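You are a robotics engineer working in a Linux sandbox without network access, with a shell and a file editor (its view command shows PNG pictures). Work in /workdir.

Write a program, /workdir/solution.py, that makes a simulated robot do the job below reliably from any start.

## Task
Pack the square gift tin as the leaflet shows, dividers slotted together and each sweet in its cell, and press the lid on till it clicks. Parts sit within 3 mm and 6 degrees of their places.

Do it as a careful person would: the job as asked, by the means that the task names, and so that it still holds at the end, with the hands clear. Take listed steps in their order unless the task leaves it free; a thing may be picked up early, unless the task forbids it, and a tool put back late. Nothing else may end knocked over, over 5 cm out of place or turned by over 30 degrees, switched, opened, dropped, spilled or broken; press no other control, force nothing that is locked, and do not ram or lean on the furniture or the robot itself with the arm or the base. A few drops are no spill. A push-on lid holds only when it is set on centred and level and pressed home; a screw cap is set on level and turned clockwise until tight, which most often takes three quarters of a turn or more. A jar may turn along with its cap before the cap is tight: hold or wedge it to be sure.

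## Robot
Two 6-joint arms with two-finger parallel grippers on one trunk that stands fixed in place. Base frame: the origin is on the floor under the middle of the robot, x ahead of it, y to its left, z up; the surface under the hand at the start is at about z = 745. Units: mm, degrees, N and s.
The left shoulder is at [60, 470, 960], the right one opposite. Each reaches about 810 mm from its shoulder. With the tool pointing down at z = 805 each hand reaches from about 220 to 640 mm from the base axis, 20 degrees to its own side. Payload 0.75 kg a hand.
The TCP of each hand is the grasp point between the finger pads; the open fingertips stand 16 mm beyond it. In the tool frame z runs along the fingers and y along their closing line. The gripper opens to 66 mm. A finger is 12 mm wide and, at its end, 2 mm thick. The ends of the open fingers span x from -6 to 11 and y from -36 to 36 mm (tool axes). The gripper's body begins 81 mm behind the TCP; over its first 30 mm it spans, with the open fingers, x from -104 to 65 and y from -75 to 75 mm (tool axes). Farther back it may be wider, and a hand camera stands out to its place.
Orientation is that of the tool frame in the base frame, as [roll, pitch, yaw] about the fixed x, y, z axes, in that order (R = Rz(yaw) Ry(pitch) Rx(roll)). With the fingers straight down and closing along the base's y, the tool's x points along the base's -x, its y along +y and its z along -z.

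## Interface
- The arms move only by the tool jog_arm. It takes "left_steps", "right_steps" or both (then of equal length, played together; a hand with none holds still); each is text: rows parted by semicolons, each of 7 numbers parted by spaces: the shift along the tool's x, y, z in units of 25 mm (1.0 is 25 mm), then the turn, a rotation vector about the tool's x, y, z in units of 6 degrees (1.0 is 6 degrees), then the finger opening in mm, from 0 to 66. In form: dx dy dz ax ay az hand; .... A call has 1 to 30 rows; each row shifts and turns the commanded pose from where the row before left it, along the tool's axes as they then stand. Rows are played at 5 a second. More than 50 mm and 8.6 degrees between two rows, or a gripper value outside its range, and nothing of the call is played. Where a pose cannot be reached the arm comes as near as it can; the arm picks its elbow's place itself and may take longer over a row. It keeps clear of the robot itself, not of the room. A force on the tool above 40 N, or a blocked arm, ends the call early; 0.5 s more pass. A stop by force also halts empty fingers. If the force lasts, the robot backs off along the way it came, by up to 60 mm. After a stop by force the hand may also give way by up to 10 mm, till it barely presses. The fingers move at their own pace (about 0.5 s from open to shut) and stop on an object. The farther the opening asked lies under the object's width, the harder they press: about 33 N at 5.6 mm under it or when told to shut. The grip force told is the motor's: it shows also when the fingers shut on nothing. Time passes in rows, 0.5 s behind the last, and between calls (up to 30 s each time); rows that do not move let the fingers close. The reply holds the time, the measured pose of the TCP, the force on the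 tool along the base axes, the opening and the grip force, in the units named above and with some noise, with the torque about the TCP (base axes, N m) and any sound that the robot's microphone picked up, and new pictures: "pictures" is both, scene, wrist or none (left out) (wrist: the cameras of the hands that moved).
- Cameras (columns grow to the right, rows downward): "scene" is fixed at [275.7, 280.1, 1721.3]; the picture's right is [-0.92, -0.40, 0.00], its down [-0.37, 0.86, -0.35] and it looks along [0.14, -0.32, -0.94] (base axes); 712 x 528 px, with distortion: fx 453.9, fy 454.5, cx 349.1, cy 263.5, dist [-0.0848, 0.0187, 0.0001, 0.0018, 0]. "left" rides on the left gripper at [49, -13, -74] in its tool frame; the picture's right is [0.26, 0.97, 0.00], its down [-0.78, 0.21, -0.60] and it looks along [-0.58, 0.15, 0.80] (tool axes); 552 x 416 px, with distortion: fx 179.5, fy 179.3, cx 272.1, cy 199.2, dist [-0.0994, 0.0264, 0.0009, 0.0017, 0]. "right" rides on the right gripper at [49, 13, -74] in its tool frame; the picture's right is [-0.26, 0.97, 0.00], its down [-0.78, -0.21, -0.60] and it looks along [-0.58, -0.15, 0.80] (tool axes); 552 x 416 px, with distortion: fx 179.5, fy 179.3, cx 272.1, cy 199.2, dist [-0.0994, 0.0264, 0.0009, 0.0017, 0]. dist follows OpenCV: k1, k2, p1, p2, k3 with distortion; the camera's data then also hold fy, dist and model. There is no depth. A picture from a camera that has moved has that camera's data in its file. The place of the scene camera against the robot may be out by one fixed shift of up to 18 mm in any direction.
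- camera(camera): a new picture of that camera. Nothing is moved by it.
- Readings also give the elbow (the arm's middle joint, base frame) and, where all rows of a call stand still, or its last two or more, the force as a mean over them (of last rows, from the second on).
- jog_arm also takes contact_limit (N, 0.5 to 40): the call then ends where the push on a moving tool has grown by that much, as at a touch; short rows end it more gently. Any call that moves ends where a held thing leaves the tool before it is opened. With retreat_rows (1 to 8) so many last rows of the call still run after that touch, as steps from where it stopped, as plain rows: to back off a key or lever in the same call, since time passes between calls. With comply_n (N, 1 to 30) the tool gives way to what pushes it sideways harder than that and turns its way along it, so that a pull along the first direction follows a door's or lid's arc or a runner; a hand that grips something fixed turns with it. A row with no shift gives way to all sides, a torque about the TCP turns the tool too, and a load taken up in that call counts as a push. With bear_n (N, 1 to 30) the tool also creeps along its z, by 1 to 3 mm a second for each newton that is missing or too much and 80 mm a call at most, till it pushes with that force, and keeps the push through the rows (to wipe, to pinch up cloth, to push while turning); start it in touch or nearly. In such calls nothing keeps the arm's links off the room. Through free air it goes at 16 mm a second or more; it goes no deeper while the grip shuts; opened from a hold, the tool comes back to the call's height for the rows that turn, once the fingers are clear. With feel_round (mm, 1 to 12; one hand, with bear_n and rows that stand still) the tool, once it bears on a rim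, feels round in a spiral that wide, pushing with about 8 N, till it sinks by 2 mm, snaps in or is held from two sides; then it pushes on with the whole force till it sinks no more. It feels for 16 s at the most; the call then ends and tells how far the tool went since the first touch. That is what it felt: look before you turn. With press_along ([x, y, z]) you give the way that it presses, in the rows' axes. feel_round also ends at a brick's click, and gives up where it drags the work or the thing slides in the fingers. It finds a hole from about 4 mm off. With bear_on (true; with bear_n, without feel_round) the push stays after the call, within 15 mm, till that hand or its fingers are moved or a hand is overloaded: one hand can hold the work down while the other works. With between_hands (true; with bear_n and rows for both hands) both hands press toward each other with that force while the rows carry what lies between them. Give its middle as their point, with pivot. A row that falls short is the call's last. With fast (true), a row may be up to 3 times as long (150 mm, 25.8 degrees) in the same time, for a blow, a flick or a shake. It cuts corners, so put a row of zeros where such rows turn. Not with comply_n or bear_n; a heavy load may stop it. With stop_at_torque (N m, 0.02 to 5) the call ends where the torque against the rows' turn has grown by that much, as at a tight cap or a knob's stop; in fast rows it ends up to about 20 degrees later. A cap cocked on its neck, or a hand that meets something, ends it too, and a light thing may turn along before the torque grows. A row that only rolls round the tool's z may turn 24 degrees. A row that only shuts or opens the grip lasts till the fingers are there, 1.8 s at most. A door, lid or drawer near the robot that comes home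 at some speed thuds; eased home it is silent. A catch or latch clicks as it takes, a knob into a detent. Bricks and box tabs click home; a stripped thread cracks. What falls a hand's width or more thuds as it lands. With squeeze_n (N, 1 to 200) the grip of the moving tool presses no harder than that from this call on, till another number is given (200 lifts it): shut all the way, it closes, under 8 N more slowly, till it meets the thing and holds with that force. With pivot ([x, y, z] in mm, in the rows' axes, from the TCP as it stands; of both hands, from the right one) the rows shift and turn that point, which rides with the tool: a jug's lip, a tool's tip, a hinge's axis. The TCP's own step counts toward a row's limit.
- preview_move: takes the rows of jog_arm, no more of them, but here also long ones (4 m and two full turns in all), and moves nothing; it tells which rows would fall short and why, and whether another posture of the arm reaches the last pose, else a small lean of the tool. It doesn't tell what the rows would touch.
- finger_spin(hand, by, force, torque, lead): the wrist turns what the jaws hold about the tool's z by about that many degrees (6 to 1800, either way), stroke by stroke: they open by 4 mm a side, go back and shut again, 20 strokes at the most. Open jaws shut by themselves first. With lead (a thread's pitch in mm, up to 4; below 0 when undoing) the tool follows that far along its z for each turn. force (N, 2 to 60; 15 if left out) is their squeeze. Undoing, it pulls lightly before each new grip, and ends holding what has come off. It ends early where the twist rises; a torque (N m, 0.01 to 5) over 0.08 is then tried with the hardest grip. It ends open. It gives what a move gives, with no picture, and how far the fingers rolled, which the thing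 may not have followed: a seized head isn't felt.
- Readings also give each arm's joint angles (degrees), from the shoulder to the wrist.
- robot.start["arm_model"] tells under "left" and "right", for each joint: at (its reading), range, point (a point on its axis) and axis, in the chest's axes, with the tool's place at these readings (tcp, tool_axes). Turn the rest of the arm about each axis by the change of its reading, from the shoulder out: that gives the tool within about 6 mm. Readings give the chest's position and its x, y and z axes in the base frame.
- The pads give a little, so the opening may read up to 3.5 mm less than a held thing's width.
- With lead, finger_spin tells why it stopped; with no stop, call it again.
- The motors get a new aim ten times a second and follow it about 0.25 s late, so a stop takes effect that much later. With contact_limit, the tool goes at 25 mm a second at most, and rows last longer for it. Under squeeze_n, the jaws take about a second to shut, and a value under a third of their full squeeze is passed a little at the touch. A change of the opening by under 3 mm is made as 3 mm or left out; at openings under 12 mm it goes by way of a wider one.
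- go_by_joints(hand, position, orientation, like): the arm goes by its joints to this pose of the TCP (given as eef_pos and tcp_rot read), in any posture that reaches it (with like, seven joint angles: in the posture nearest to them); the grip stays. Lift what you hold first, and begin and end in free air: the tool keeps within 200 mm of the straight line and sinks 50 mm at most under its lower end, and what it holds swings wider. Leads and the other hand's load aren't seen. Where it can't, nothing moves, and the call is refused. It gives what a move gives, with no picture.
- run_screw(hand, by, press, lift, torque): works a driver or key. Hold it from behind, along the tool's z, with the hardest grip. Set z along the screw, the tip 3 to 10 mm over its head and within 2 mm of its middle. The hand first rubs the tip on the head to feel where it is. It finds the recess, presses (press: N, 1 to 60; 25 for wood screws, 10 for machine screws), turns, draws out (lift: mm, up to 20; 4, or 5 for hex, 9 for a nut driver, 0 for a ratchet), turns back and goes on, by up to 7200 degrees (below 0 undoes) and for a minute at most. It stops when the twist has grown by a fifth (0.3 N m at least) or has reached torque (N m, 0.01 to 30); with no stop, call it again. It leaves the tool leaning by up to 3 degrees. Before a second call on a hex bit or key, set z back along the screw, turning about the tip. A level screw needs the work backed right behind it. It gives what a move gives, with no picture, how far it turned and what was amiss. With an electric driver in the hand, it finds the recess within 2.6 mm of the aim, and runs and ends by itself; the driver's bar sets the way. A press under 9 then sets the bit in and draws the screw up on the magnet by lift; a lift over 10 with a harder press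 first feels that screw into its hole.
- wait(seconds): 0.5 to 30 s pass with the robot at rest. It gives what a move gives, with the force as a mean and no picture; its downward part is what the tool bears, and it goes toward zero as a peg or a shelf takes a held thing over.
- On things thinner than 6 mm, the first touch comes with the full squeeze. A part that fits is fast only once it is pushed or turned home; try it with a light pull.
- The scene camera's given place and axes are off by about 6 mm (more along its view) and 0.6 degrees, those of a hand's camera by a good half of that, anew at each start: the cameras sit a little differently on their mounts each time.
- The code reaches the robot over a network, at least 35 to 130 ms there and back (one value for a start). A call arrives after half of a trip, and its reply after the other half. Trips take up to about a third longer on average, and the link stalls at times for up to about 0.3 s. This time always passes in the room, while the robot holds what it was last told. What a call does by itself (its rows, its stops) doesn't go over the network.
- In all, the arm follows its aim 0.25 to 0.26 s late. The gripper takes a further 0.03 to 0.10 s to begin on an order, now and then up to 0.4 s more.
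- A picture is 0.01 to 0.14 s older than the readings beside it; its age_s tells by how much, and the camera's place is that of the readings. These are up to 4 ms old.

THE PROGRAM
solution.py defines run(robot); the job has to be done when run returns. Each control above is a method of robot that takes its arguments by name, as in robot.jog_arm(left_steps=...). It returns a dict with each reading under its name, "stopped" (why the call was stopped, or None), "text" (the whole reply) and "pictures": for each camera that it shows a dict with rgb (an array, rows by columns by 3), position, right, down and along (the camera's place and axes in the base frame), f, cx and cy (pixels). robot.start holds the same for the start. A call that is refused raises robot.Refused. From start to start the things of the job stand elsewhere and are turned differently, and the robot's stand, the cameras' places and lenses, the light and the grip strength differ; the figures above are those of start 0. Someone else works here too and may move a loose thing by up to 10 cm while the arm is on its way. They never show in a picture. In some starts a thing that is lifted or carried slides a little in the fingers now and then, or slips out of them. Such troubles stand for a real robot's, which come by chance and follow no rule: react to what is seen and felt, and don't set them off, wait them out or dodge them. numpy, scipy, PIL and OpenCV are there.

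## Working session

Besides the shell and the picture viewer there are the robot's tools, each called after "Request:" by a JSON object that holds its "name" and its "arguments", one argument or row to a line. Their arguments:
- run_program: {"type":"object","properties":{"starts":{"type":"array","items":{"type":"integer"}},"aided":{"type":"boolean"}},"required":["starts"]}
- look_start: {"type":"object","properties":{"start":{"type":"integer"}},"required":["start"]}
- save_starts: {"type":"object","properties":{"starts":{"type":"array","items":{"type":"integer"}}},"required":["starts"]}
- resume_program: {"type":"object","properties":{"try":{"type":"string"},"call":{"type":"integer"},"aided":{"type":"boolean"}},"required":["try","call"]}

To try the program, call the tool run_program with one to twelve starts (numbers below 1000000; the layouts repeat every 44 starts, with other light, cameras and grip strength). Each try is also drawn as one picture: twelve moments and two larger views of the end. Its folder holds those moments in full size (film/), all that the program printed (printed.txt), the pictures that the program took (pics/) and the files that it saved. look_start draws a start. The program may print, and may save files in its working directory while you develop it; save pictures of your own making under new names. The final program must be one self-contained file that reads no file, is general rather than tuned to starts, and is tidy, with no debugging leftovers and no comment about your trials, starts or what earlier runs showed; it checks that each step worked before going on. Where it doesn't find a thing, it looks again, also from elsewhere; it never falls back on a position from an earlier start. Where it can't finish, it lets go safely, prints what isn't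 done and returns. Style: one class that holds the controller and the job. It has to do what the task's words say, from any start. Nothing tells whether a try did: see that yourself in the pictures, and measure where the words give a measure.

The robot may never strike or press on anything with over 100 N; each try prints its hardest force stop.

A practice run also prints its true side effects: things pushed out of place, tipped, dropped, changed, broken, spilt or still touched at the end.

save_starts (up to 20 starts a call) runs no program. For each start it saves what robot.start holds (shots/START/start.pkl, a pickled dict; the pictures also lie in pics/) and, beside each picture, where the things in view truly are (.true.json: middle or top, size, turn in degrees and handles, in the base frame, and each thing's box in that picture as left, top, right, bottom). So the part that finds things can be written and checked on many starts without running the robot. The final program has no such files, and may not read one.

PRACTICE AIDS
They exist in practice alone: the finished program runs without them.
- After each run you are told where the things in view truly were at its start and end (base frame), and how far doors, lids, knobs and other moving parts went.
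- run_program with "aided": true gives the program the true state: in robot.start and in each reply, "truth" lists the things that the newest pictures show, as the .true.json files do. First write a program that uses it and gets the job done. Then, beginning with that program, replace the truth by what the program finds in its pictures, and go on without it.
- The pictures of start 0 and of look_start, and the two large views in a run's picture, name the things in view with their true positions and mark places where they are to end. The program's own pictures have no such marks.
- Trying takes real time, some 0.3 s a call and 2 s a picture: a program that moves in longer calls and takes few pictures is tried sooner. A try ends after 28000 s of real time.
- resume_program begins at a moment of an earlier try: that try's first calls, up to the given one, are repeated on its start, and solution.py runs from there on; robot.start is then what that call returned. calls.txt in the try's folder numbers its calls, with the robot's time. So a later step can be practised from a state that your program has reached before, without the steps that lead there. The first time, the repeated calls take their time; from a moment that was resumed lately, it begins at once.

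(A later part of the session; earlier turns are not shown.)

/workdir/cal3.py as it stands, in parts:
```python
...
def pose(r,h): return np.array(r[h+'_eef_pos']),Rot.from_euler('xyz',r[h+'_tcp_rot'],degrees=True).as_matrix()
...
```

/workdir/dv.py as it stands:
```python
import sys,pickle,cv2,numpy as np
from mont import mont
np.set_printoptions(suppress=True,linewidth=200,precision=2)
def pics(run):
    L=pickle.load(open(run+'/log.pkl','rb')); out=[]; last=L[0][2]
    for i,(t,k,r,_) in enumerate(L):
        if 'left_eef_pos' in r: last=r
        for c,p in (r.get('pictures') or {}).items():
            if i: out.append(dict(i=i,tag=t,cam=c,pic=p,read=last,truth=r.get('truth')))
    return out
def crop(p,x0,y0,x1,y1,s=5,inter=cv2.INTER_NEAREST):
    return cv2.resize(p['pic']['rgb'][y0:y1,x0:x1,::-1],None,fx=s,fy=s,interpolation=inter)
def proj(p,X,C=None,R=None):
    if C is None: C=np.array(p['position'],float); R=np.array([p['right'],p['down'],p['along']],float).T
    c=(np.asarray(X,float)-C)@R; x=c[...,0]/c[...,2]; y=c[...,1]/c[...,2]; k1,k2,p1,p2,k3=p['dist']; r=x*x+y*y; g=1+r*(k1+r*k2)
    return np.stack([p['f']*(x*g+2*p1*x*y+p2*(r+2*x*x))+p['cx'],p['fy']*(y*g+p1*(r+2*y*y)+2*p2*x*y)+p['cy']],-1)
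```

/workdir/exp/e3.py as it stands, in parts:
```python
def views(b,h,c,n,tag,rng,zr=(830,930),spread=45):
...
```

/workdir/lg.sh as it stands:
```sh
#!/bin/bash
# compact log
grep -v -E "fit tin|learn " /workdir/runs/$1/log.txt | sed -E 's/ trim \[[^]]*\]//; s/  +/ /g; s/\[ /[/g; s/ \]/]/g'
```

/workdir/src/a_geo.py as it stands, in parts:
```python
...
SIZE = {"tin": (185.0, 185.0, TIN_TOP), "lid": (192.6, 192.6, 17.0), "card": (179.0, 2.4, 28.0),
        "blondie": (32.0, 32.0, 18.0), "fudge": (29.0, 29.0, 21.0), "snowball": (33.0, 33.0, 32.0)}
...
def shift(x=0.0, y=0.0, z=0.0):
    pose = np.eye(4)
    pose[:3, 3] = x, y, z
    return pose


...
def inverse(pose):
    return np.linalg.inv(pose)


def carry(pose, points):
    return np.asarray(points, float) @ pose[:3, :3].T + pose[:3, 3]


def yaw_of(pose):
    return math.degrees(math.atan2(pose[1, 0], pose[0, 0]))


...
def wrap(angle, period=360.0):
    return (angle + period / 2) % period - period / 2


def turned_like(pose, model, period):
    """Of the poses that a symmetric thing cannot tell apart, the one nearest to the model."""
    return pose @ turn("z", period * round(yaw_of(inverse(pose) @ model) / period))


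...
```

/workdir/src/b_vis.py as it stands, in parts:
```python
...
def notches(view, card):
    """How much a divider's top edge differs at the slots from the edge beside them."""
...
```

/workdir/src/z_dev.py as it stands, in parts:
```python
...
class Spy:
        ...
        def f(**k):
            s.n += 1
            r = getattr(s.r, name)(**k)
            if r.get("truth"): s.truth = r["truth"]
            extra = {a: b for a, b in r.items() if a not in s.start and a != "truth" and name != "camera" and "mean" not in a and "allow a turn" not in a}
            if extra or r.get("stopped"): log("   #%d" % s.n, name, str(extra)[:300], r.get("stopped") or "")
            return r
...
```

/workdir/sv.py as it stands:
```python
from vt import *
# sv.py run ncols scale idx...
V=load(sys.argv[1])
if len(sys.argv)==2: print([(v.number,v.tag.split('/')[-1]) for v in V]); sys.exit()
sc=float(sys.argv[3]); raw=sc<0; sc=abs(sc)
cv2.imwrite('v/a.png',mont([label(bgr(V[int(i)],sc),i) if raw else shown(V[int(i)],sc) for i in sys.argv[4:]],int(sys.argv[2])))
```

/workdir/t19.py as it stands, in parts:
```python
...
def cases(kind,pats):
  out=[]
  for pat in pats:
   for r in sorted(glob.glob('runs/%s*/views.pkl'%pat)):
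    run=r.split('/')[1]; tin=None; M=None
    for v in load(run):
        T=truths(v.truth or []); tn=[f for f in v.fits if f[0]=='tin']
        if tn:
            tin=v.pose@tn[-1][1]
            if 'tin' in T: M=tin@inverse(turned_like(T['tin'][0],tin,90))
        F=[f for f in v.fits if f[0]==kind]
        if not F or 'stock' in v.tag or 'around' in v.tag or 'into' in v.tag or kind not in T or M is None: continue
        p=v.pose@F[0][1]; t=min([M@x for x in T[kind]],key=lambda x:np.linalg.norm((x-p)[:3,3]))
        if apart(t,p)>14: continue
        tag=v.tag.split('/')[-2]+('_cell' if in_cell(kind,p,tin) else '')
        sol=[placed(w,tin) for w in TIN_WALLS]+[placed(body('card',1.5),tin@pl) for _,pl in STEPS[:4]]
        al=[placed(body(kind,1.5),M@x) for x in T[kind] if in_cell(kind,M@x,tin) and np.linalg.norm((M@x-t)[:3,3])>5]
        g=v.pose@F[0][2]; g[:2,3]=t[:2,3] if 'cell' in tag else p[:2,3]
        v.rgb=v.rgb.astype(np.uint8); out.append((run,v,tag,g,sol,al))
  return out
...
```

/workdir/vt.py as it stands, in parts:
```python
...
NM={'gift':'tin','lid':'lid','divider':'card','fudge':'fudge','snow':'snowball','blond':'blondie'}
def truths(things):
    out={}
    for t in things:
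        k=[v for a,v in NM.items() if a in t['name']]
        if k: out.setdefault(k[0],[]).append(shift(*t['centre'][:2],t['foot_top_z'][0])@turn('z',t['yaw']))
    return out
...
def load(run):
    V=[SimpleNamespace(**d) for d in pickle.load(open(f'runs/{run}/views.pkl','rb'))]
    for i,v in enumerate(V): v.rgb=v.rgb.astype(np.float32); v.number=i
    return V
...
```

```bash
cd /workdir && cat > ct.py <<'E'
from vt import *
# ct.py run from to : true vs estimated held thing in tin frame
V=load(sys.argv[1])
for v in V[int(sys.argv[2]):int(sys.argv[3])]:
    tn=[f for f in v.fits if f[0]=='tin']; F=[f for f in v.fits if f[0]!='tin']
    if not F or not tn or v.side!='left' and F[-1][0]=='card': continue
    k=F[-1][0]; tin=tn[-1][1]; e=inverse(tin)@F[-1][1]@shift(z=SIZE[k][2]/2); T=truths(v.truth)
    if 'tin' not in T: continue
    tt=turned_like(T['tin'][0],v.pose@tin,90); t0=[t for t in v.truth if 'gift' in t['name']][0]; tt[2,3]=t0['centre'][2]-27
    C=[(carry(inverse(tt),t['centre']),t) for t in v.truth if [b for a,b in NM.items() if a in t['name']]==[k]]
    c,t=min(C,key=lambda c:np.linalg.norm(c[0]-e[:3,3]))
    print(v.number,'#%d'%v.call,'est',e[:3,3].round(1),Rotation.from_matrix(e[:3,:3]).as_euler('xyz',degrees=True).round(1),'true',c.round(1),'tilt',t['tilt'],'yaw',round(wrap(t['yaw']-yaw_of(tt),90)),'tin',t0['centre'][2],t0['tilt'])
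E
python ct.py 021_start3 34 56; python sv.py 021_start3 2 1.3 44 45 46 47
```

```text
35 #116 est [ 4.2 31.  87.3] [ 3.5 -0.1 -0.2] true [ 4. 30. 88.] tilt 0 yaw 0 tin 772.0 0
38 #121 est [-1.4 30.2 66.8] [-2.7 -5.4  0.2] true [-1. 29. 68.] tilt 6 yaw 0 tin 772.0 0
40 #124 est [-0.8 32.1 55.8] [ 3.5 -0.7 -0.7] true [-0.5 31.  57. ] tilt 1 yaw -1 tin 772.0 0
42 #130 est [ 0.9 28.9 53. ] [-3.5  0.5  0.7] true [ 0.5 28.  54. ] tilt 4 yaw 0 tin 772.0 0
44 #133 est [-0.6 32.5 33.7] [ 4.8 -0.5 -0.2] true [-0.5 31.  36. ] tilt 1 yaw 0 tin 772.0 0
46 #136 est [-0.3 31.  23.1] [-2.3 -0.6  0.1] true [-0.5 30.  24. ] tilt 3 yaw 0 tin 772.0 0
48 #138 est [-0.5 30.9 23.1] [-2.5 -0.7  0. ] true [-0.5 30.  24. ] tilt 3 yaw 0 tin 772.0 0
```

View /workdir/v/a.png

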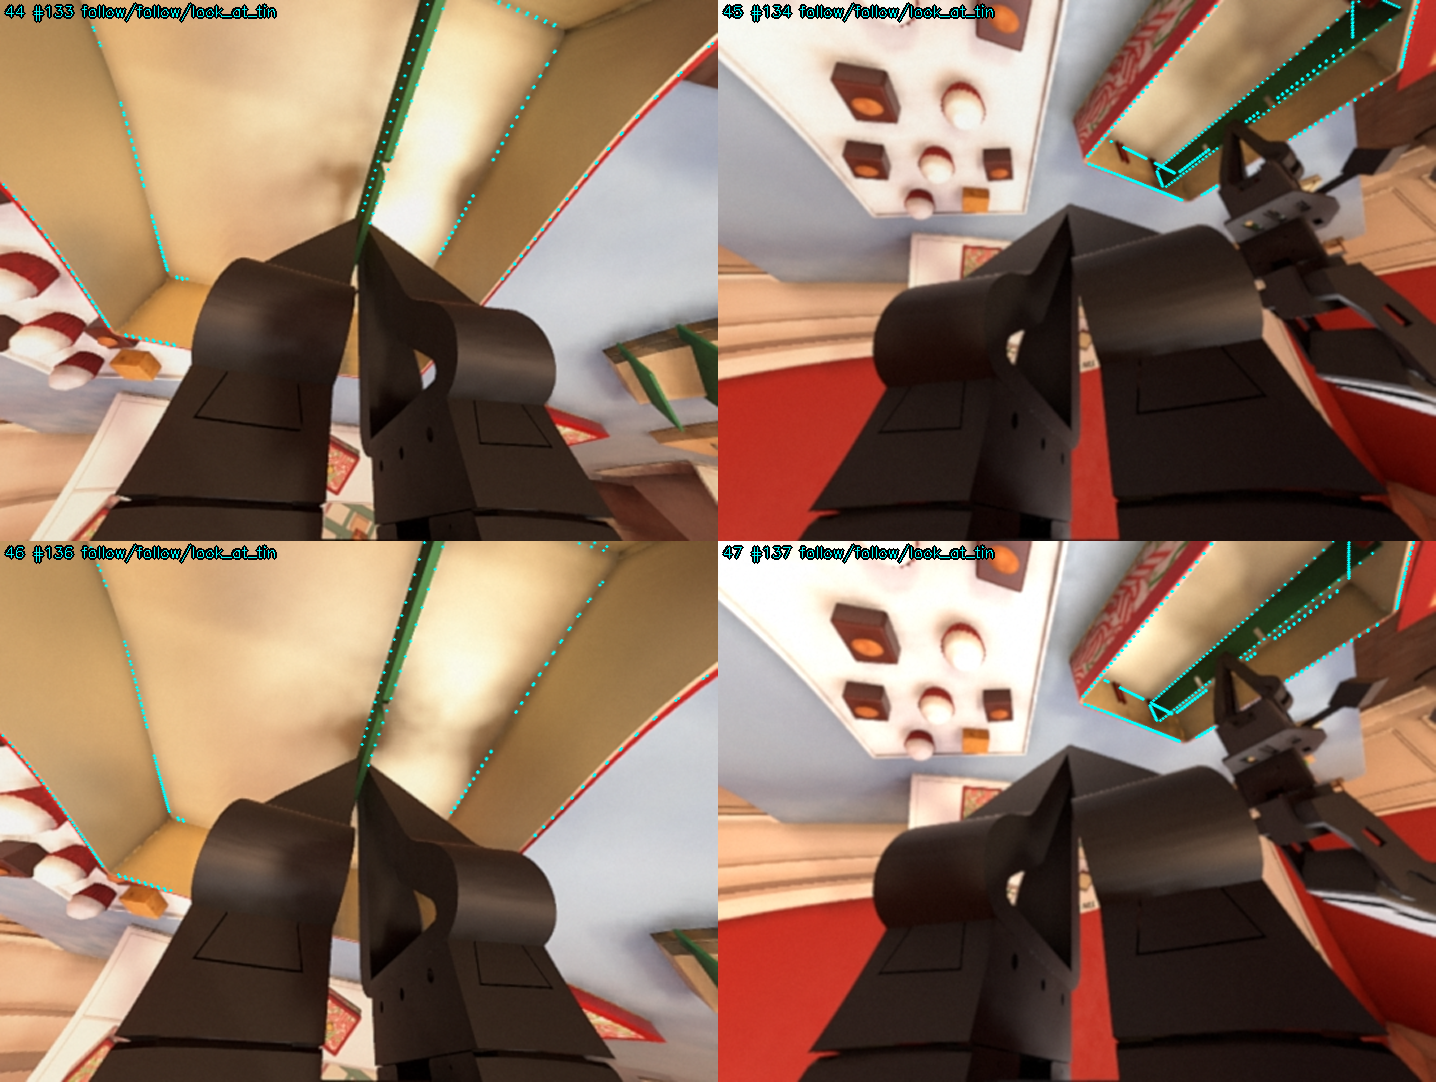

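```bash
cd /workdir && python ct.py 021_start8 48 72; echo; ./lg.sh 021_start19 | grep -E "stock|PICK|TROUBLE" | cut -c1-220 | sed -n 2,9p; python ct.py 021_start19 60 100
```

```text
50 #156 est [-8.2 32.6 77.7] [  -4.4    0.2 -179.8] true [-9.9 31.4 79. ] tilt 0 yaw 0 tin 772.0 0
53 #161 est [ 2.6 30.4 67.6] [  -0.1   -4.9 -179.7] true [ 1. 29. 69.] tilt 7 yaw 0 tin 772.0 0
55 #164 est [ 1.4 30.6 55.6] [  -0.1   -1.  -179.5] true [ 1. 29. 58.] tilt 5 yaw 0 tin 772.0 0
57 #167 est [-0.1 29.3 51.3] [  -0.1    0.2 -179.8] true [-0. 28. 54.] tilt 5 yaw 0 tin 772.0 0
59 #170 est [ 0.6 30.2 38.9] [  -1.6   -4.  -179.2] true [-0.5 29.  42. ] tilt 6 yaw 1 tin 772.0 0
61 #173 est [ 1.5 30.3 36.2] [   0.1   -5.8 -179.2] true [-0.5 29.  39. ] tilt 8 yaw 1 tin 772.0 0
63 #175 est [ 0.8 30.2 36.3] [  -0.1   -5.9 -179.2] true [-0.5 29.  39. ] tilt 8 yaw 1 tin 772.0 0

 stock [('lid', [695.0, 456.0], 50, 0.83), ('card', [341.0, 404.0], 106, 0.81), ('card', [416.0, 425.0], 105, 0.73), ('card', [380.0, 414.0], 106, 0.59), ('card', [307.0, 375.0], 106, 0.27)]
 PICK left tin [413. 157.] [413. 157.] cost 0.7 lean 0 roll 0 0 yaw -26 turn 0
 PICK left card [341. 404.] [0. -30.] cost 1.0 lean 0 roll 0 0 yaw -74 turn 0
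 PICK left card [416. 425.] [0. 30.] cost 0.9 lean 0 roll 0 0 yaw -75 turn 0
 PICK left card [380. 414.] [30. 0.] cost 0.9 lean 0 roll 0 0 yaw -74 turn 0
TROUBLE the divider has not gone home
TROUBLE the divider has not gone home
TROUBLE the tin is not where it was
61 #171 est [-1.4 29.5 18.1] [  -0.2   -0.2 -179.9] true [-0.5 29.  18. ] tilt 180 yaw 0 tin 772.0 0
65 #192 est [31.6 -6.3 84.1] [  1.6   0.1 -90.5] true [30.9 -6.5 84. ] tilt 180 yaw -1 tin 772.0 0
68 #197 est [30.7  1.4 66.9] [  0.8  -4.8 -90.4] true [31.   1.5 67. ] tilt 175 yaw 0 tin 772.0 0
70 #200 est [30.4  0.8 55.9] [ -0.5  -1.4 -91. ] true [30.1  1.  57. ] tilt 178 yaw -1 tin 772.0 0
72 #205 est [30.9  0.5 50.7] [ -0.2   0.  -90.2] true [30.1  1.  52. ] tilt 179 yaw 0 tin 772.0 0
74 #208 est [29.8 -0.1 36.1] [  1.2   0.1 -90. ] true [29. -0. 37.] tilt 179 yaw 0 tin 772.0 0
76 #211 est [29.4 -0.3 28.3] [ -1.3   3.6 -90.6] true [29. -0. 29.] tilt 175 yaw 0 tin 772.0 0
78 #213 est [29.3 -0.3 28.4] [ -1.6   3.7 -90.5] true [29. -0. 29.] tilt 175 yaw 0 tin 772.0 0
80 #218 est [30.1  0.7 51.7] [ -1.3   0.3 -90. ] true [30.1  1.  53. ] tilt 178 yaw 0 tin 772.0 0
82 #221 est [31.8  0.4 34.8] [  3.4   0.3 -89.8] true [31.1  0.9 36. ] tilt 179 yaw 1 tin 772.0 0
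84 #224 est [29.3 -0.3 28.2] [ -2.6   4.  -90.4] true [29. -0. 29.] tilt 174 yaw 0 tin 772.0 0
86 #226 est [29.1 -0.2 28.4] [ -3.    4.1 -90.4] true [29. -0. 29.] tilt 174 yaw 0 tin 772.0 0
88 #229 est [29.4  0.3 51.4] [ -0.4   0.4 -89.5] true [30. -0. 52.] tilt 178 yaw 1 tin 772.0 0
90 #232 est [31.1 -0.3 33.5] [  1.1  -0.3 -90.3] true [31.  -0.1 34. ] tilt 178 yaw 0 tin 772.0 0
92 #235 est [29.7 -0.2 28.1] [ -1.5   4.3 -91. ] true [29. -0. 29.] tilt 174 yaw -1 tin 772.0 0
94 #237 est [29.6 -0.1 28.3] [ -1.8   4.2 -91.1] true [29. -0. 29.] tilt 174 yaw -1 tin 772.0 0
96 #242 est [28.7 -0.3 50.5] [  0.7   0.3 -90. ] true [28.  0. 51.] tilt 178 yaw 1 tin 772.0 0
98 #245 est [28.5 -0.6 34.8] [ -0.1   0.  -90. ] true [28. -1. 35.] tilt 177 yaw 1 tin 772.0 0
```

```bash
cd /workdir && cat > t20.py <<'E'
from vt import *
import glob
for r in sorted(glob.glob('runs/02[01]*/views.pkl')):
  run=r.split('/')[1]; out=[]
  for v in load(run):
    F=[f for f in v.fits if f[0]=='card']
    if not F or 'confirm' not in v.tag: continue
    p=v.pose@F[-1][1]; C=[t for t in v.truth if t['name']=='card divider']
    t=min(C,key=lambda t:np.linalg.norm(p[:2,3]-t['centre'][:2]))
    out.append('%s%.2f(%d)'%('U' if t['tilt']<90 else 'd',notches(v,p),carry(inverse(p),t['centre'])[0]))
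  if out: print(run,' '.join(out))
E
python t20.py
```

```text
020_start10 U0.74(-1) U0.67(-3) U0.85(-3) U0.81(-2) d0.07(-3) d0.07(-2) d0.06(-4) d0.06(-4)
020_start2 U0.47(4) U0.53(4) U0.41(4) U0.39(4) d0.01(6) d0.01(6) d0.07(5) d-0.03(5)
020_start4 U0.61(0) U0.44(0) U0.82(0) U0.76(1) d0.04(1) d0.02(2) d0.05(1) d0.00(1)
020_start5 U0.68(1) U0.35(0) U0.05(21) U-0.08(21)
020_start7 U0.90(0) U0.79(-2) U0.57(0) U0.59(0) d0.01(0) d-0.10(-1) d0.04(0) d-0.02(0)
020_start8 U0.96(-2) U0.89(-3) U1.03(-3) U0.78(-2) d0.01(-4) d-0.01(-5) d0.06(-4) d0.10(-4)Traceback (most recent call last):
  File "/workdir/t20.py", line 9, in <module>
    t=min(C,key=lambda t:np.linalg.norm(p[:2,3]-t['centre'][:2]))
ValueError: min() iterable argument is empty
```

```bash
cd /workdir && sed -i "s/^    t=min(C/    if not C: continue\n    t=min(C/; s/02\[01\]/021/" t20.py && python t20.py; for s in 7 18; do ./lg.sh 021_start$s | grep -E "PICK.*fudge|OFFSET fudge" | cut -c1-110; done
```

```text
021_start11 U0.57(-2) U0.45(-2) d0.03(-2) d-0.03(-2) d0.03(-3) d0.08(-3)
021_start15 U0.70(1) U0.62(1) d0.08(-1) d0.06(-1) d0.03(1) d0.02(1)
021_start18 U0.84(-2) U0.86(0) d0.06(-1) d0.03(-1) d0.02(0) d-0.02(-1)
021_start19 d0.07(2) d-0.05(2) d0.03(3) d0.04(3)
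021_start20 U0.88(2) U0.87(2) d0.05(2) d-0.07(1) d0.03(5) d0.00(3)
021_start26 U0.88(1) U0.76(1) d0.09(0) d-0.07(1) d0.09(0) d-0.01(1)
021_start3 U0.23(-1) U0.01(-2)
021_start5 U0.73(0) U0.36(-1) U0.58(1) U0.32(0) d0.12(3) d-0.08(-1) d0.03(0) d-0.08(-2)
021_start6 U0.59(-2) U0.76(-2) d0.06(-4) d0.02(-4) d0.04(-1) d0.03(-1)
021_start7 U0.91(0) U0.82(-1) U0.83(1) U0.61(0) d0.06(0) d-0.04(0) d0.05(0) d-0.04(-1)
021_start8 U0.82(-1) U0.75(-2) U1.23(-2) U0.61(-3)
021_start9 U0.74(1) U0.74(1) U1.06(0) U0.70(0) d0.03(1) d-0.02(2) d0.05(2) d-0.02(2)
 PICK right fudge [525. -219.] [0. 60.] cost 16.1 lean 0 roll 0 0 yaw 12 turn 0
 OFFSET fudge [60. -60. 4.] [-59. 119.59 -0.13 0.05 -0.01 0.35]
 PICK left fudge [281. -6.] [60. -60.] cost 8.7 lean 0 roll 0 4 yaw 2 turn 0
 OFFSET fudge [60. -60. 4.] [-0.12 0.02 -0.36 -0.04 -0.06 0.44]
 PICK right fudge [532. -337.] [60. 60.] cost 8.8 lean 0 roll 0 4 yaw 87 turn 180
 OFFSET fudge [60. 60. 4.] [-0.13 -0. -0.04 0.11 0.04 0.26]
 PICK right fudge [465. -313.] [-60. -60.] cost 8.1 lean 0 roll 0 -4 yaw 93 turn 0
 OFFSET fudge [-60. -60. 4.] [0.08 1.11 -0.41 -0.14 -0. -1.55]
 PICK right fudge [397. -223.] [-60. 60.] cost 7.6 lean 0 roll 0 4 yaw 85 turn 0
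 OFFSET fudge [-60. 60. 4.] [-1.18 -1.26 -0.27 0. 0.01 1.03]
 OFFSET fudge [60. 60. 4.] [0.3 0.59 -0.14 0.09 0.02 1.5]
 OFFSET fudge [60. -60. 4.] [0.32 -0.2 -0.13 -0.01 -0.02 -0.2]
 OFFSET fudge [-60. 60. 4.] [-2.03 -0.66 -0.02 0.05 -0.02 0.41]
 OFFSET fudge [-60. -60. 4.] [-0.47 0.24 -0.15 -0.02 0.08 -1.17]
 PICK right fudge [569. -217.] [-60. 0.] cost 18.4 lean 4 roll 0 0 yaw 102 turn 0
 OFFSET fudge [60. 60. 4.] [-121.98 -59.75 -0.06 0.01 0.13 1.03]
 PICK left fudge [326. 20.] [60. 60.] cost 9.1 lean 0 roll 0 4 yaw 2 turn 0
 OFFSET fudge [60. 60. 4.] [-0.29 -0.46 -0.17 -0.05 -0.06 0.32]
 PICK right fudge [571. -338.] [-60. 60.] cost 14.3 lean 4 roll 0 7 yaw -15 turn -180
 OFFSET fudge [-60. 60. 4.] [-1.29 -0.5 0.02 0. 0.02 -0.65]
 PICK right fudge [507. -311.] [60. -60.] cost 9.4 lean 0 roll 0 -4 yaw -1 turn -180
 OFFSET fudge [60. -60. 4.] [-1.36 -1.09 -0.45 0.08 -0.14 -2.84]
 PICK right fudge [442. -219.] [-60. -60.] cost 7.9 lean 0 roll 0 4 yaw -9 turn -180
 OFFSET fudge [-60. -60. 4.] [1.06 -0.87 -0.28 -0.03 0.03 0.71]
 OFFSET fudge [60. 60. 4.] [-0.57 0.17 -0.05 -0.03 0. -0.61]
 OFFSET fudge [60. -60. 4.] [-1. -1.65 -0.14 0.03 0.04 -0.62]
 OFFSET fudge [-60. 60. 4.] [-1.29 0.34 -0.14 -0.05 -0.03 0.13]
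 OFFSET fudge [-60. -60. 4.] [0.77 -1.94 -0.03 -0.06 0.02 0.88]
```

```bash
cd /workdir && cat > hist.py <<'E'
from vt import *
# hist.py run kind from to: true positions in the tin frame whenever they change
V=load(sys.argv[1]); k=sys.argv[2]; last=None
for v in V[int(sys.argv[3]):int(sys.argv[4])]:
    tn=[f for f in v.fits if f[0]=='tin']
    if tn: tin=v.pose@tn[-1][1]
    T=truths(v.truth)
    if 'tin' not in T or k not in T or 'tin' not in dir(): continue
    tt=turned_like(T['tin'][0],tin,90); P=[inverse(tt)@p for p in T[k]]
    s=' '.join('(%.1f %.1f %.0f /%.0f)'%(*p[:3,3],wrap(yaw_of(p),90)) for p in P if abs(p[:2,3]).max()<90)
    if s!=last: print(v.number,'#%d'%v.call,v.tag.split('/')[-2],s)
    last=s
E
for s in 11 15; do ./lg.sh 021_start$s | grep -E "PICK.*blondie|OFFSET blondie" | cut -c1-110; python hist.py 021_start$s blondie 88 125; done;  ./lg.sh 021_start5 | grep -E "OFFSET (fudge|snow)" | tail -8
```

```text
 PICK right blondie [615. -229.] [0. 0.] cost 9.1 lean 8 roll 0 0 yaw -3 turn 90
 OFFSET blondie [0. 0. 4.] [-1.22 0.4 -0.03 0. -0.16 1.03]
 PICK right blondie [433. -339.] [0. 0.] cost 1.4 lean 4 roll 0 0 yaw 13 turn 0
 OFFSET blondie [0. 0. 22.] [2.25 -0.21 -0.1 -0.02 -0.1 -1.33]
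 PICK right blondie [361. -1.] [0. 0.] cost 2.1 lean 4 roll 0 0 yaw 89 turn 0
 OFFSET blondie [0. 0. 22.] [0.63 -0.42 0.18 -0.05 -0.02 -1.76]
88 #253 follow 
115 #334 follow (0.0 4.0 67 /-1)
116 #336 follow (-1.0 2.0 40 /0)
117 #345 pack (-1.0 1.0 4 /0)
120 #359 follow (2.0 3.0 70 /-1) (-1.0 1.0 4 /-0)
121 #361 follow (0.0 -1.0 41 /-1) (-1.0 1.0 4 /0)
122 #366 pack (1.0 1.0 22 /-1) (-1.0 1.0 4 /-0)
 PICK right blondie [518. -196.] [0. 0.] cost 4.2 lean 0 roll 0 0 yaw -9 turn 0
 OFFSET blondie [0. 0. 4.] [-0.57 0.97 0.01 -0.05 -0.04 0.05]
 PICK right blondie [324. -284.] [0. 0.] cost 1.4 lean 4 roll 0 0 yaw 6 turn -90
 OFFSET blondie [0. 0. 22.] [0.45 0.07 0.08 0.04 -0. -1.36]
88 #229 follow 
112 #304 follow (1.0 0.0 68 /0)
113 #306 follow (-1.0 2.0 41 /0)
114 #312 pack (-1.0 1.0 4 /0)
117 #325 follow (-0.0 1.0 64 /1) (-1.0 1.0 4 /0)
118 #327 follow (-0.0 2.0 40 /-1) (-1.0 1.0 4 /0)
119 #334 pack (-0.0 1.0 22 /-1) (-1.0 2.0 4 /1)
 OFFSET fudge [60. -60. 4.] [1.68 -0.72 -0.12 0.02 -0.08 1.01]
 OFFSET fudge [-60. 60. 4.] [0.01 0.87 -0.13 0.09 -0.02 0.46]
 OFFSET fudge [-60. -60. 4.] [-0.46 2.49 -0.13 0.01 0.01 0.77]
 OFFSET snowball [60. 0. 4.] [0.26 -0.85 -0.09 0.02 0.02 -0.]
 OFFSET snowball [0. 60. 4.] [-0.99 -1.41 -0.1 -0.01 -0.03 -0.]
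 OFFSET snowball [-60. 0. 4.] [-0.07 -0.94 -0.04 -0.01 0.01 -0.]
 OFFSET snowball [0. -60. 4.] [-2.41 1.22 -0.05 -0.03 0.01 0.]
 OFFSET snowball [0. -60. 4.] [0.74 -1.01 0.01 0.04 0.03 -0.05]
```

```bash
cd /workdir && python hist.py 021_start11 blondie 122 230 | head -20; python hist.py 021_start15 blondie 119 230 | head -30;  ./lg.sh 021_start5 | grep -E "OFFSET (fudge|snow)" | head -14 | cut -c1-70; ./lg.sh 021_start15 | sed -n "/SNAP.*lid/,\$p" | grep -E "follow|TROUBLE" | cut -c1-100
```

```text
122 #366 pack (1.0 1.0 22 /-1) (-1.0 1.0 4 /-0)
125 #379 follow (1.0 0.0 70 /-1) (-1.0 1.0 4 /-0)
126 #381 follow (0.0 2.0 42 /-1) (-1.0 1.0 4 /0)
127 #391 pack (0.0 1.0 22 /-2) (-2.0 2.0 4 /1)
137 #440 pack (0.0 0.0 22 /-2) (-2.0 2.0 4 /1)
142 #467 pack (-2.0 -0.0 22 /-1) (-3.0 1.9 4 /2)
145 #487 follow (-1.0 -1.0 22 /-1) (-3.0 0.9 4 /2)
147 #498 pack (-1.0 -1.0 22 /-2) (-3.0 0.9 4 /2)
152 #523 pack (-1.0 -1.0 22 /-1) (-3.0 0.9 4 /2)
157 #548 pack (-1.0 -1.0 22 /-1) (-2.0 0.9 4 /3)
160 #563 follow (-1.0 -1.0 22 /-1) (-3.0 0.9 4 /3)
206 #736 pack (-1.0 -0.0 22 /-1) (-3.1 1.9 4 /3)
214 #769 follow (-2.0 -1.1 22 /-0) (-4.0 0.9 4 /3)
119 #334 pack (-0.0 1.0 22 /-1) (-1.0 2.0 4 /1)
129 #386 pack (1.0 1.0 22 /-2) (0.0 2.0 4 /0)
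134 #413 pack (-0.0 1.0 22 /-1) (-1.0 2.0 4 /0)
147 #478 follow (-0.0 1.0 22 /-1) (-0.0 2.0 4 /0)
149 #485 pack (-0.0 1.0 22 /-1) (-1.0 2.0 4 /0)
170 #577 follow (-0.0 1.0 22 /-1) (-1.1 3.0 4 /0)
185 #650 follow (-0.0 1.0 22 /-1) (-1.0 2.0 4 /0)
187 #654 follow (0.0 1.0 22 /-1) (-1.0 3.0 4 /0)
188 #656 follow (0.0 1.0 22 /-1) (-1.0 2.0 4 /0)
189 #662 find_tin (-0.0 1.0 22 /0) (-0.0 2.0 4 /1)
194 #675 follow (-0.0 1.0 22 /0) (-1.1 3.0 4 /1)
 OFFSET fudge [-60. -60. 4.] [120.24 60.66 -0.2 -0.05 -0.06 0.8]
 OFFSET fudge [-60. -60. 4.] [0.04 0.89 -0.46 -0.09 0.01 1.76]
 OFFSET fudge [60. -60. 4.] [0.92 0.25 -0.24 0.01 0.03 0.2]
 OFFSET fudge [-60. 60. 4.] [3.4 0.58 -0.37 -0.02 0.13 -2.25]
 OFFSET fudge [-60. 60. 4.] [0.2 -0.22 -0.25 0.11 0.03 1.77]
 OFFSET fudge [60. 60. 4.] [-0.49 0.54 -0.13 0.07 0.02 0.04]
 OFFSET snowball [0. -60. 4.] [-1.07 1.18 -0.14 -0.04 -0. 0.11]
 OFFSET snowball [-60. 0. 4.] [0.42 -0.56 -0.44 0.03 -0.03 -0.41]
 OFFSET snowball [60. 0. 4.] [-0.72 -0.14 -0.49 -0. 0.01 -0.11]
 OFFSET snowball [0. 60. 4.] [-0.38 -1.61 -0.05 -0.02 -0.02 -0.]
 OFFSET fudge [60. 60. 4.] [0.02 0.97 -0.03 0.07 0.03 -0.16]
 OFFSET fudge [60. -60. 4.] [1.68 -0.72 -0.12 0.02 -0.08 1.01]
 OFFSET fudge [-60. 60. 4.] [0.01 0.87 -0.13 0.09 -0.02 0.46]
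 OFFSET fudge [-60. -60. 4.] [-0.46 2.49 -0.13 0.01 0.01 0.77]
 follow lid in tin [-1.58 3.74 72.78] [0.83 -0.29 90.32] tip [1.08 2.83 27.07]
 follow lid in tin [-1.47 0.37 62.47] [0.26 0.02 90.26] tip [1.03 2.4 27.03]
 follow lid in tin [0.49 1.84 46.34] [-0.24 4.28 89.91] tip [1.18 2.86 26.28]
 follow lid in tin [0.76 0.52 45.73] [-0.23 3.96 90.02] tip [1.14 2.86 26.29]
 follow lid in tin [2.03 -3.74 44.96] [0.1 3.11 90.62] tip [0.96 2.5 26.16]
 follow lid in tin [2.13 -5.19 44.45] [0.09 2.66 90.51] tip [1.17 2.53 26.19]
TROUBLE the lid does not go over the rim
 follow lid in tin [1.88 0.33 68.86] [0.37 -0.28 90.12] tip [1.64 2.45 26.2]
 follow lid in tin [1.14 1.17 62.36] [-0.05 -0.18 90.08] tip [1.81 2.27 26.19]
 follow lid in tin [0.12 0.37 41.45] [-0.17 0.35 90.09] tip [1.42 2.62 26.19]
```

```bash
cd /workdir && cat > hist2.py <<'E'
from vt import *
V=load(sys.argv[1]); last={}
for v in V[int(sys.argv[2]):]:
    T=[t for t in v.truth if any(a in t['name'] for a in ('gift','fudge','snow','blond'))]
    tin=[t for t in T if 'gift' in t['name']]
    if not tin: continue
    s=''
    for t in T:
        if np.abs(np.subtract(t['centre'],tin[0]['centre'])[:2]).max()>100 or t['centre'][2]>778: continue
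        key=(t['name'][:3],)+tuple(np.round(np.subtract(t['centre'],tin[0]['centre'])[:2]/60).astype(int).tolist())+(t['centre'][2]>770,)
        now=np.r_[t['centre'][:2],t['yaw']]
        if key in last and np.any(now!=last[key]): s+=' %s%+d%+d%s:%d,%d/%d'%(key[0][0] if key[0]!='squ' else 'TIN',key[1],key[2],'^'*key[3],*(now-last[key]))
        if key not in last: s+=' NEW %s%+d%+d'%(key[0][0],key[1],key[2])
        last[key]=now
    if s: print(v.number,v.tag.split('/')[-2],s.replace('TIN+0+0^','TIN'))
E
python hist2.py 021_start11 117; python hist2.py 021_start5 100
```

```text
117 pack  NEW s+0+0 NEW b+0+0
122 pack  NEW b+0+0
127 pack  b+0+0^:0,-1/-1 b+0+0:-1,-1/1
132 pack  NEW p-1+0
137 pack  NEW p+1+1 b+0+0^:1,0/0
142 pack  TIN:-1,3/-1 p+1+1:-1,0/0 NEW p-1+1 b+0+0^:-1,1/0 b+0+0:-1,2/0
145 follow  TIN:0,-1/0 p+1+1:1,0/-1 b+0+0^:1,0/0 b+0+0:1,-1/0
147 pack  p-1+1:3,3/0 b+0+0^:0,0/-1
152 pack  NEW p+1-1 b+0+0^:0,0/1
157 pack  TIN:-1,-1/-1 NEW p-1-1 p+1-1:-1,0/0 p+1+1:0,-1/0 p-1+1:-1,0/0 b+0+0^:-1,-1/-1 b+0+0:-1,0/0
160 follow  p+1-1:0,-1/0 p+1+1:-1,0/0 p-1+1:0,-1/0 b+0+0:0,-1/0
162 pack  TIN:0,1/0 p-1-1:-3,2/1 p+1-1:0,1/0 p+1+1:1,1/0 p-1+1:0,2/0 b+0+0^:0,1/0 b+0+0:0,1/0
176 pack  NEW s+0+1
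181 pack  NEW s+1+0
186 pack  NEW s-1+0
191 pack  s-1+0:-1,0/-1
206 pack  TIN:1,0/0 NEW s+0-1
214 follow  TIN:-1,2/0 p-1-1:-1,1/0 p+1-1:0,1/0 p+1+1:-1,1/0 p-1+1:-1,1/0 s+0-1:-1,1/0 s-1+0:-1,1/1 s+1+0:-1,1/1 s+0+1:-1,1/0 b+0+0^:0,1/1 b+0+0:0,1/0
100 pick  NEW s+0+0 NEW b+0+0
103 pack  NEW b+0+0 b+0+0:0,0/-1
108 pack  NEW p-1+0
113 pack  NEW p+1+1
118 pack  TIN:0,-1/0 NEW p-1+1 b+0+0:0,0/1
123 pack  TIN:1,0/0 p+1+1:1,0/1 NEW p+1-1 b+0+0^:1,0/0 b+0+0:0,0/-1
126 follow  p+1+1:0,0/-1 b+0+0:1,0/0
128 pack  TIN:0,1/0 p+1+1:0,1/1 p+1-1:3,3/3 b+0+0^:0,1/0 b+0+0:0,1/1
133 pack  NEW p-1-1 p+1+1:0,-1/0 p+1-1:-1,0/0 b+0+0^:-1,0/0 b+0+0:-1,-1/-1
144 pack  NEW s+0+1
149 pack  TIN:0,2/0 p-1+1:0,2/0 p-1-1:0,1/0 p+1+1:0,1/0 p+1-1:1,0/0 NEW s+1+0 s+0+1:2,2/0 b+0+0^:1,1/0 b+0+0:1,2/0
154 pack  TIN:0,-1/1 NEW s-1+0 s+1+0:0,-1/0 b+0+0:0,-1/0
159 pack  NEW s+0-1
165 pack  s+0+1:-4,3/-1
172 follow  b+0+0^:0,-1/0
173 follow  b+0+0^:0,1/0
174 follow  s+1+0:0,1/0 b+0+0:0,1/0
175 follow  TIN:-2,4/0 p-1+1:-3,3/1 p-1-1:-2,3/0 p+1+1:-2,4/0 p+1-1:-2,4/1 s+0-1:-1,3/0 s-1+0:-2,3/0 s+1+0:-2,3/0 s+0+1:-2,4/0 b+0+0^:-2,3/0 b+0+0:-2,3/1
```

```bash
cd /workdir && cat > lid.py <<'E'
from vt import *
import glob
for r in sorted(glob.glob('runs/%s*/views.pkl'%sys.argv[1])):
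  run=r.split('/')[1]; V=pickle.load(open(r,'rb')); s=''; t0=None
  for v in V:
    v=SimpleNamespace(**v)
    if 'follow' in v.tag and v.fits and v.fits[-1][0]=='lid':
        L=[t for t in v.truth if 'lid' in t['name']]; T=[t for t in v.truth if 'gift' in t['name']]
        if not(L and T): continue
        L,T=L[0],T[0]; t0=t0 or T['centre']; d=np.subtract(L['centre'],T['centre'])-(0,0,36)
        m=np.subtract(T['centre'],t0)
        if d[2]<24: s+=' | %d %d %d t%d y%d'%(*d,L['tilt'],wrap(L['yaw']-T['yaw'],90))+(' tin %d %d %d t%d'%(*m,T['tilt']) if np.any(m) else '')
  if s: print(run[4:],t0[:2],s)
E
python lid.py 021; ./lg.sh 021_start15 | sed -n "/SNAP.*lid/,/TROUBLE/p" | grep -E "move l|fit lid" | cut -c1-120 | sed -n 9,22p
```

```text
start11 [363.0, -4.0]  | -2 -1 21 t0 y0 | -1 -1 2 t0 y0 tin -1 2 0 t0
start15 [335.0, 7.0]  | -1 -1 23 t0 y0 | 0 -4 6 t4 y0 tin 0 -1 0 t0 | 0 -2 6 t4 y0 tin 0 -1 0 t0 | -1 -1 5 t3 y0 tin -1 2 0 t0 | -1 0 5 t2 y0 tin -1 3 0 t0 | -4 -1 22 t0 y0 tin -1 4 0 t0 | 0 0 1 t0 y1 tin -1 4 0 t0
start18 [389.0, 21.0]  | -2 -2 21 t0 y0 | 1 0 2 t1 y0 tin 0 -2 0 t0
start20 [336.0, -3.0]  | -1 -2 23 t1 y0 | -1 0 2 t1 y0 tin 0 -1 0 t0
start26 [349.0, 1.0]  | -1 0 22 t0 y0 | 0 -1 1 t0 y0
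start5 [338.0, 40.0]  | 0 1 23 t0 y0 | 6 -5 12 t6 y-1 | 6 -5 12 t5 y-1 | 1 0 11 t1 y0 | 0 0 2 t0 y0 tin -2 4 0 t0
start6 [376.0, 13.0]  | 0 0 1 t0 y0
start7 [337.0, -4.0]  | 1 -2 22 t0 y0 | 0 1 2 t0 y0 tin 1 -1 0 t0
start9 [310.0, -58.0]  | 0 2 21 t0 y0 | 0 0 1 t0 y0 tin 1 -2 0 t0
 #626 move l [711.4 292.9 795.5] miss [-1.3 0.9 -1.7] F [7.1, -1.7, -0.8] gap 42.9
 #627 move l [711.4 292.9 795.5] miss [-0.4 -1. 1.5] F [6.7, -1.8, 0.1] gap 42.9
 fit lid [180] at [708.4 293.2 743.7] 4.2 d [1.2 -0.6 0.3 -0. -0.1 0.] n 132 0.87
 #629 move l [712.6 292.4 771.8] miss [-0.3 0.6 -1.2] F [-1.1, 0.7, -1.6] gap 42.9
 #635 move l [711.8 293. 841.6] miss [-1.2 1. -2.] F [10.0, -1.8, -0.8] gap 26.4
 #636 move l [600.6 294. 839.6] miss [2.7 -1.4 1.2] F [3.4, -1.2, -1.9] gap 26.4
 #637 move l [342.5 3.8 841.6] miss [0.3 -3.7 3.2] F [1.6, -3.5, -1.5] gap 26.4
 fit lid [182] at [340.2 1.1 817.7] -90.8 d [-0.1 1. -0.4 0.2 0. -0.] n 102 0.94
 #639 move l [341.5 3.7 833.5] miss [1.3 -1.1 2.7] F [-0.2, 1.1, 0.1] gap 26.4
 #640 move l [341.5 3.7 833.5] miss [1.1 -2. 2.9] F [0.3, -1.1, -0.4] gap 26.4
 #641 move l [341.5 3.7 833.5] miss [0.9 -0.3 0.9] F [1.1, -1.9, -1.4] gap 26.4
 fit lid [183] at [340.1 4.5 807.4] -90.9 d [0. 0.4 0. -0. 0. -0.1] n 103 0.95
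 fit lid [184] at [337.2 5.7 807.2] -90.9 d [-1.2 -2.9 -0.2 0.1 -0. -0.1] n 267 0.97
 #644 move l [343.5 2.7 829.5] miss [-0.6 0.3 -2.2] F [-1.2, 3.3, -1.9] gap 26.4
```

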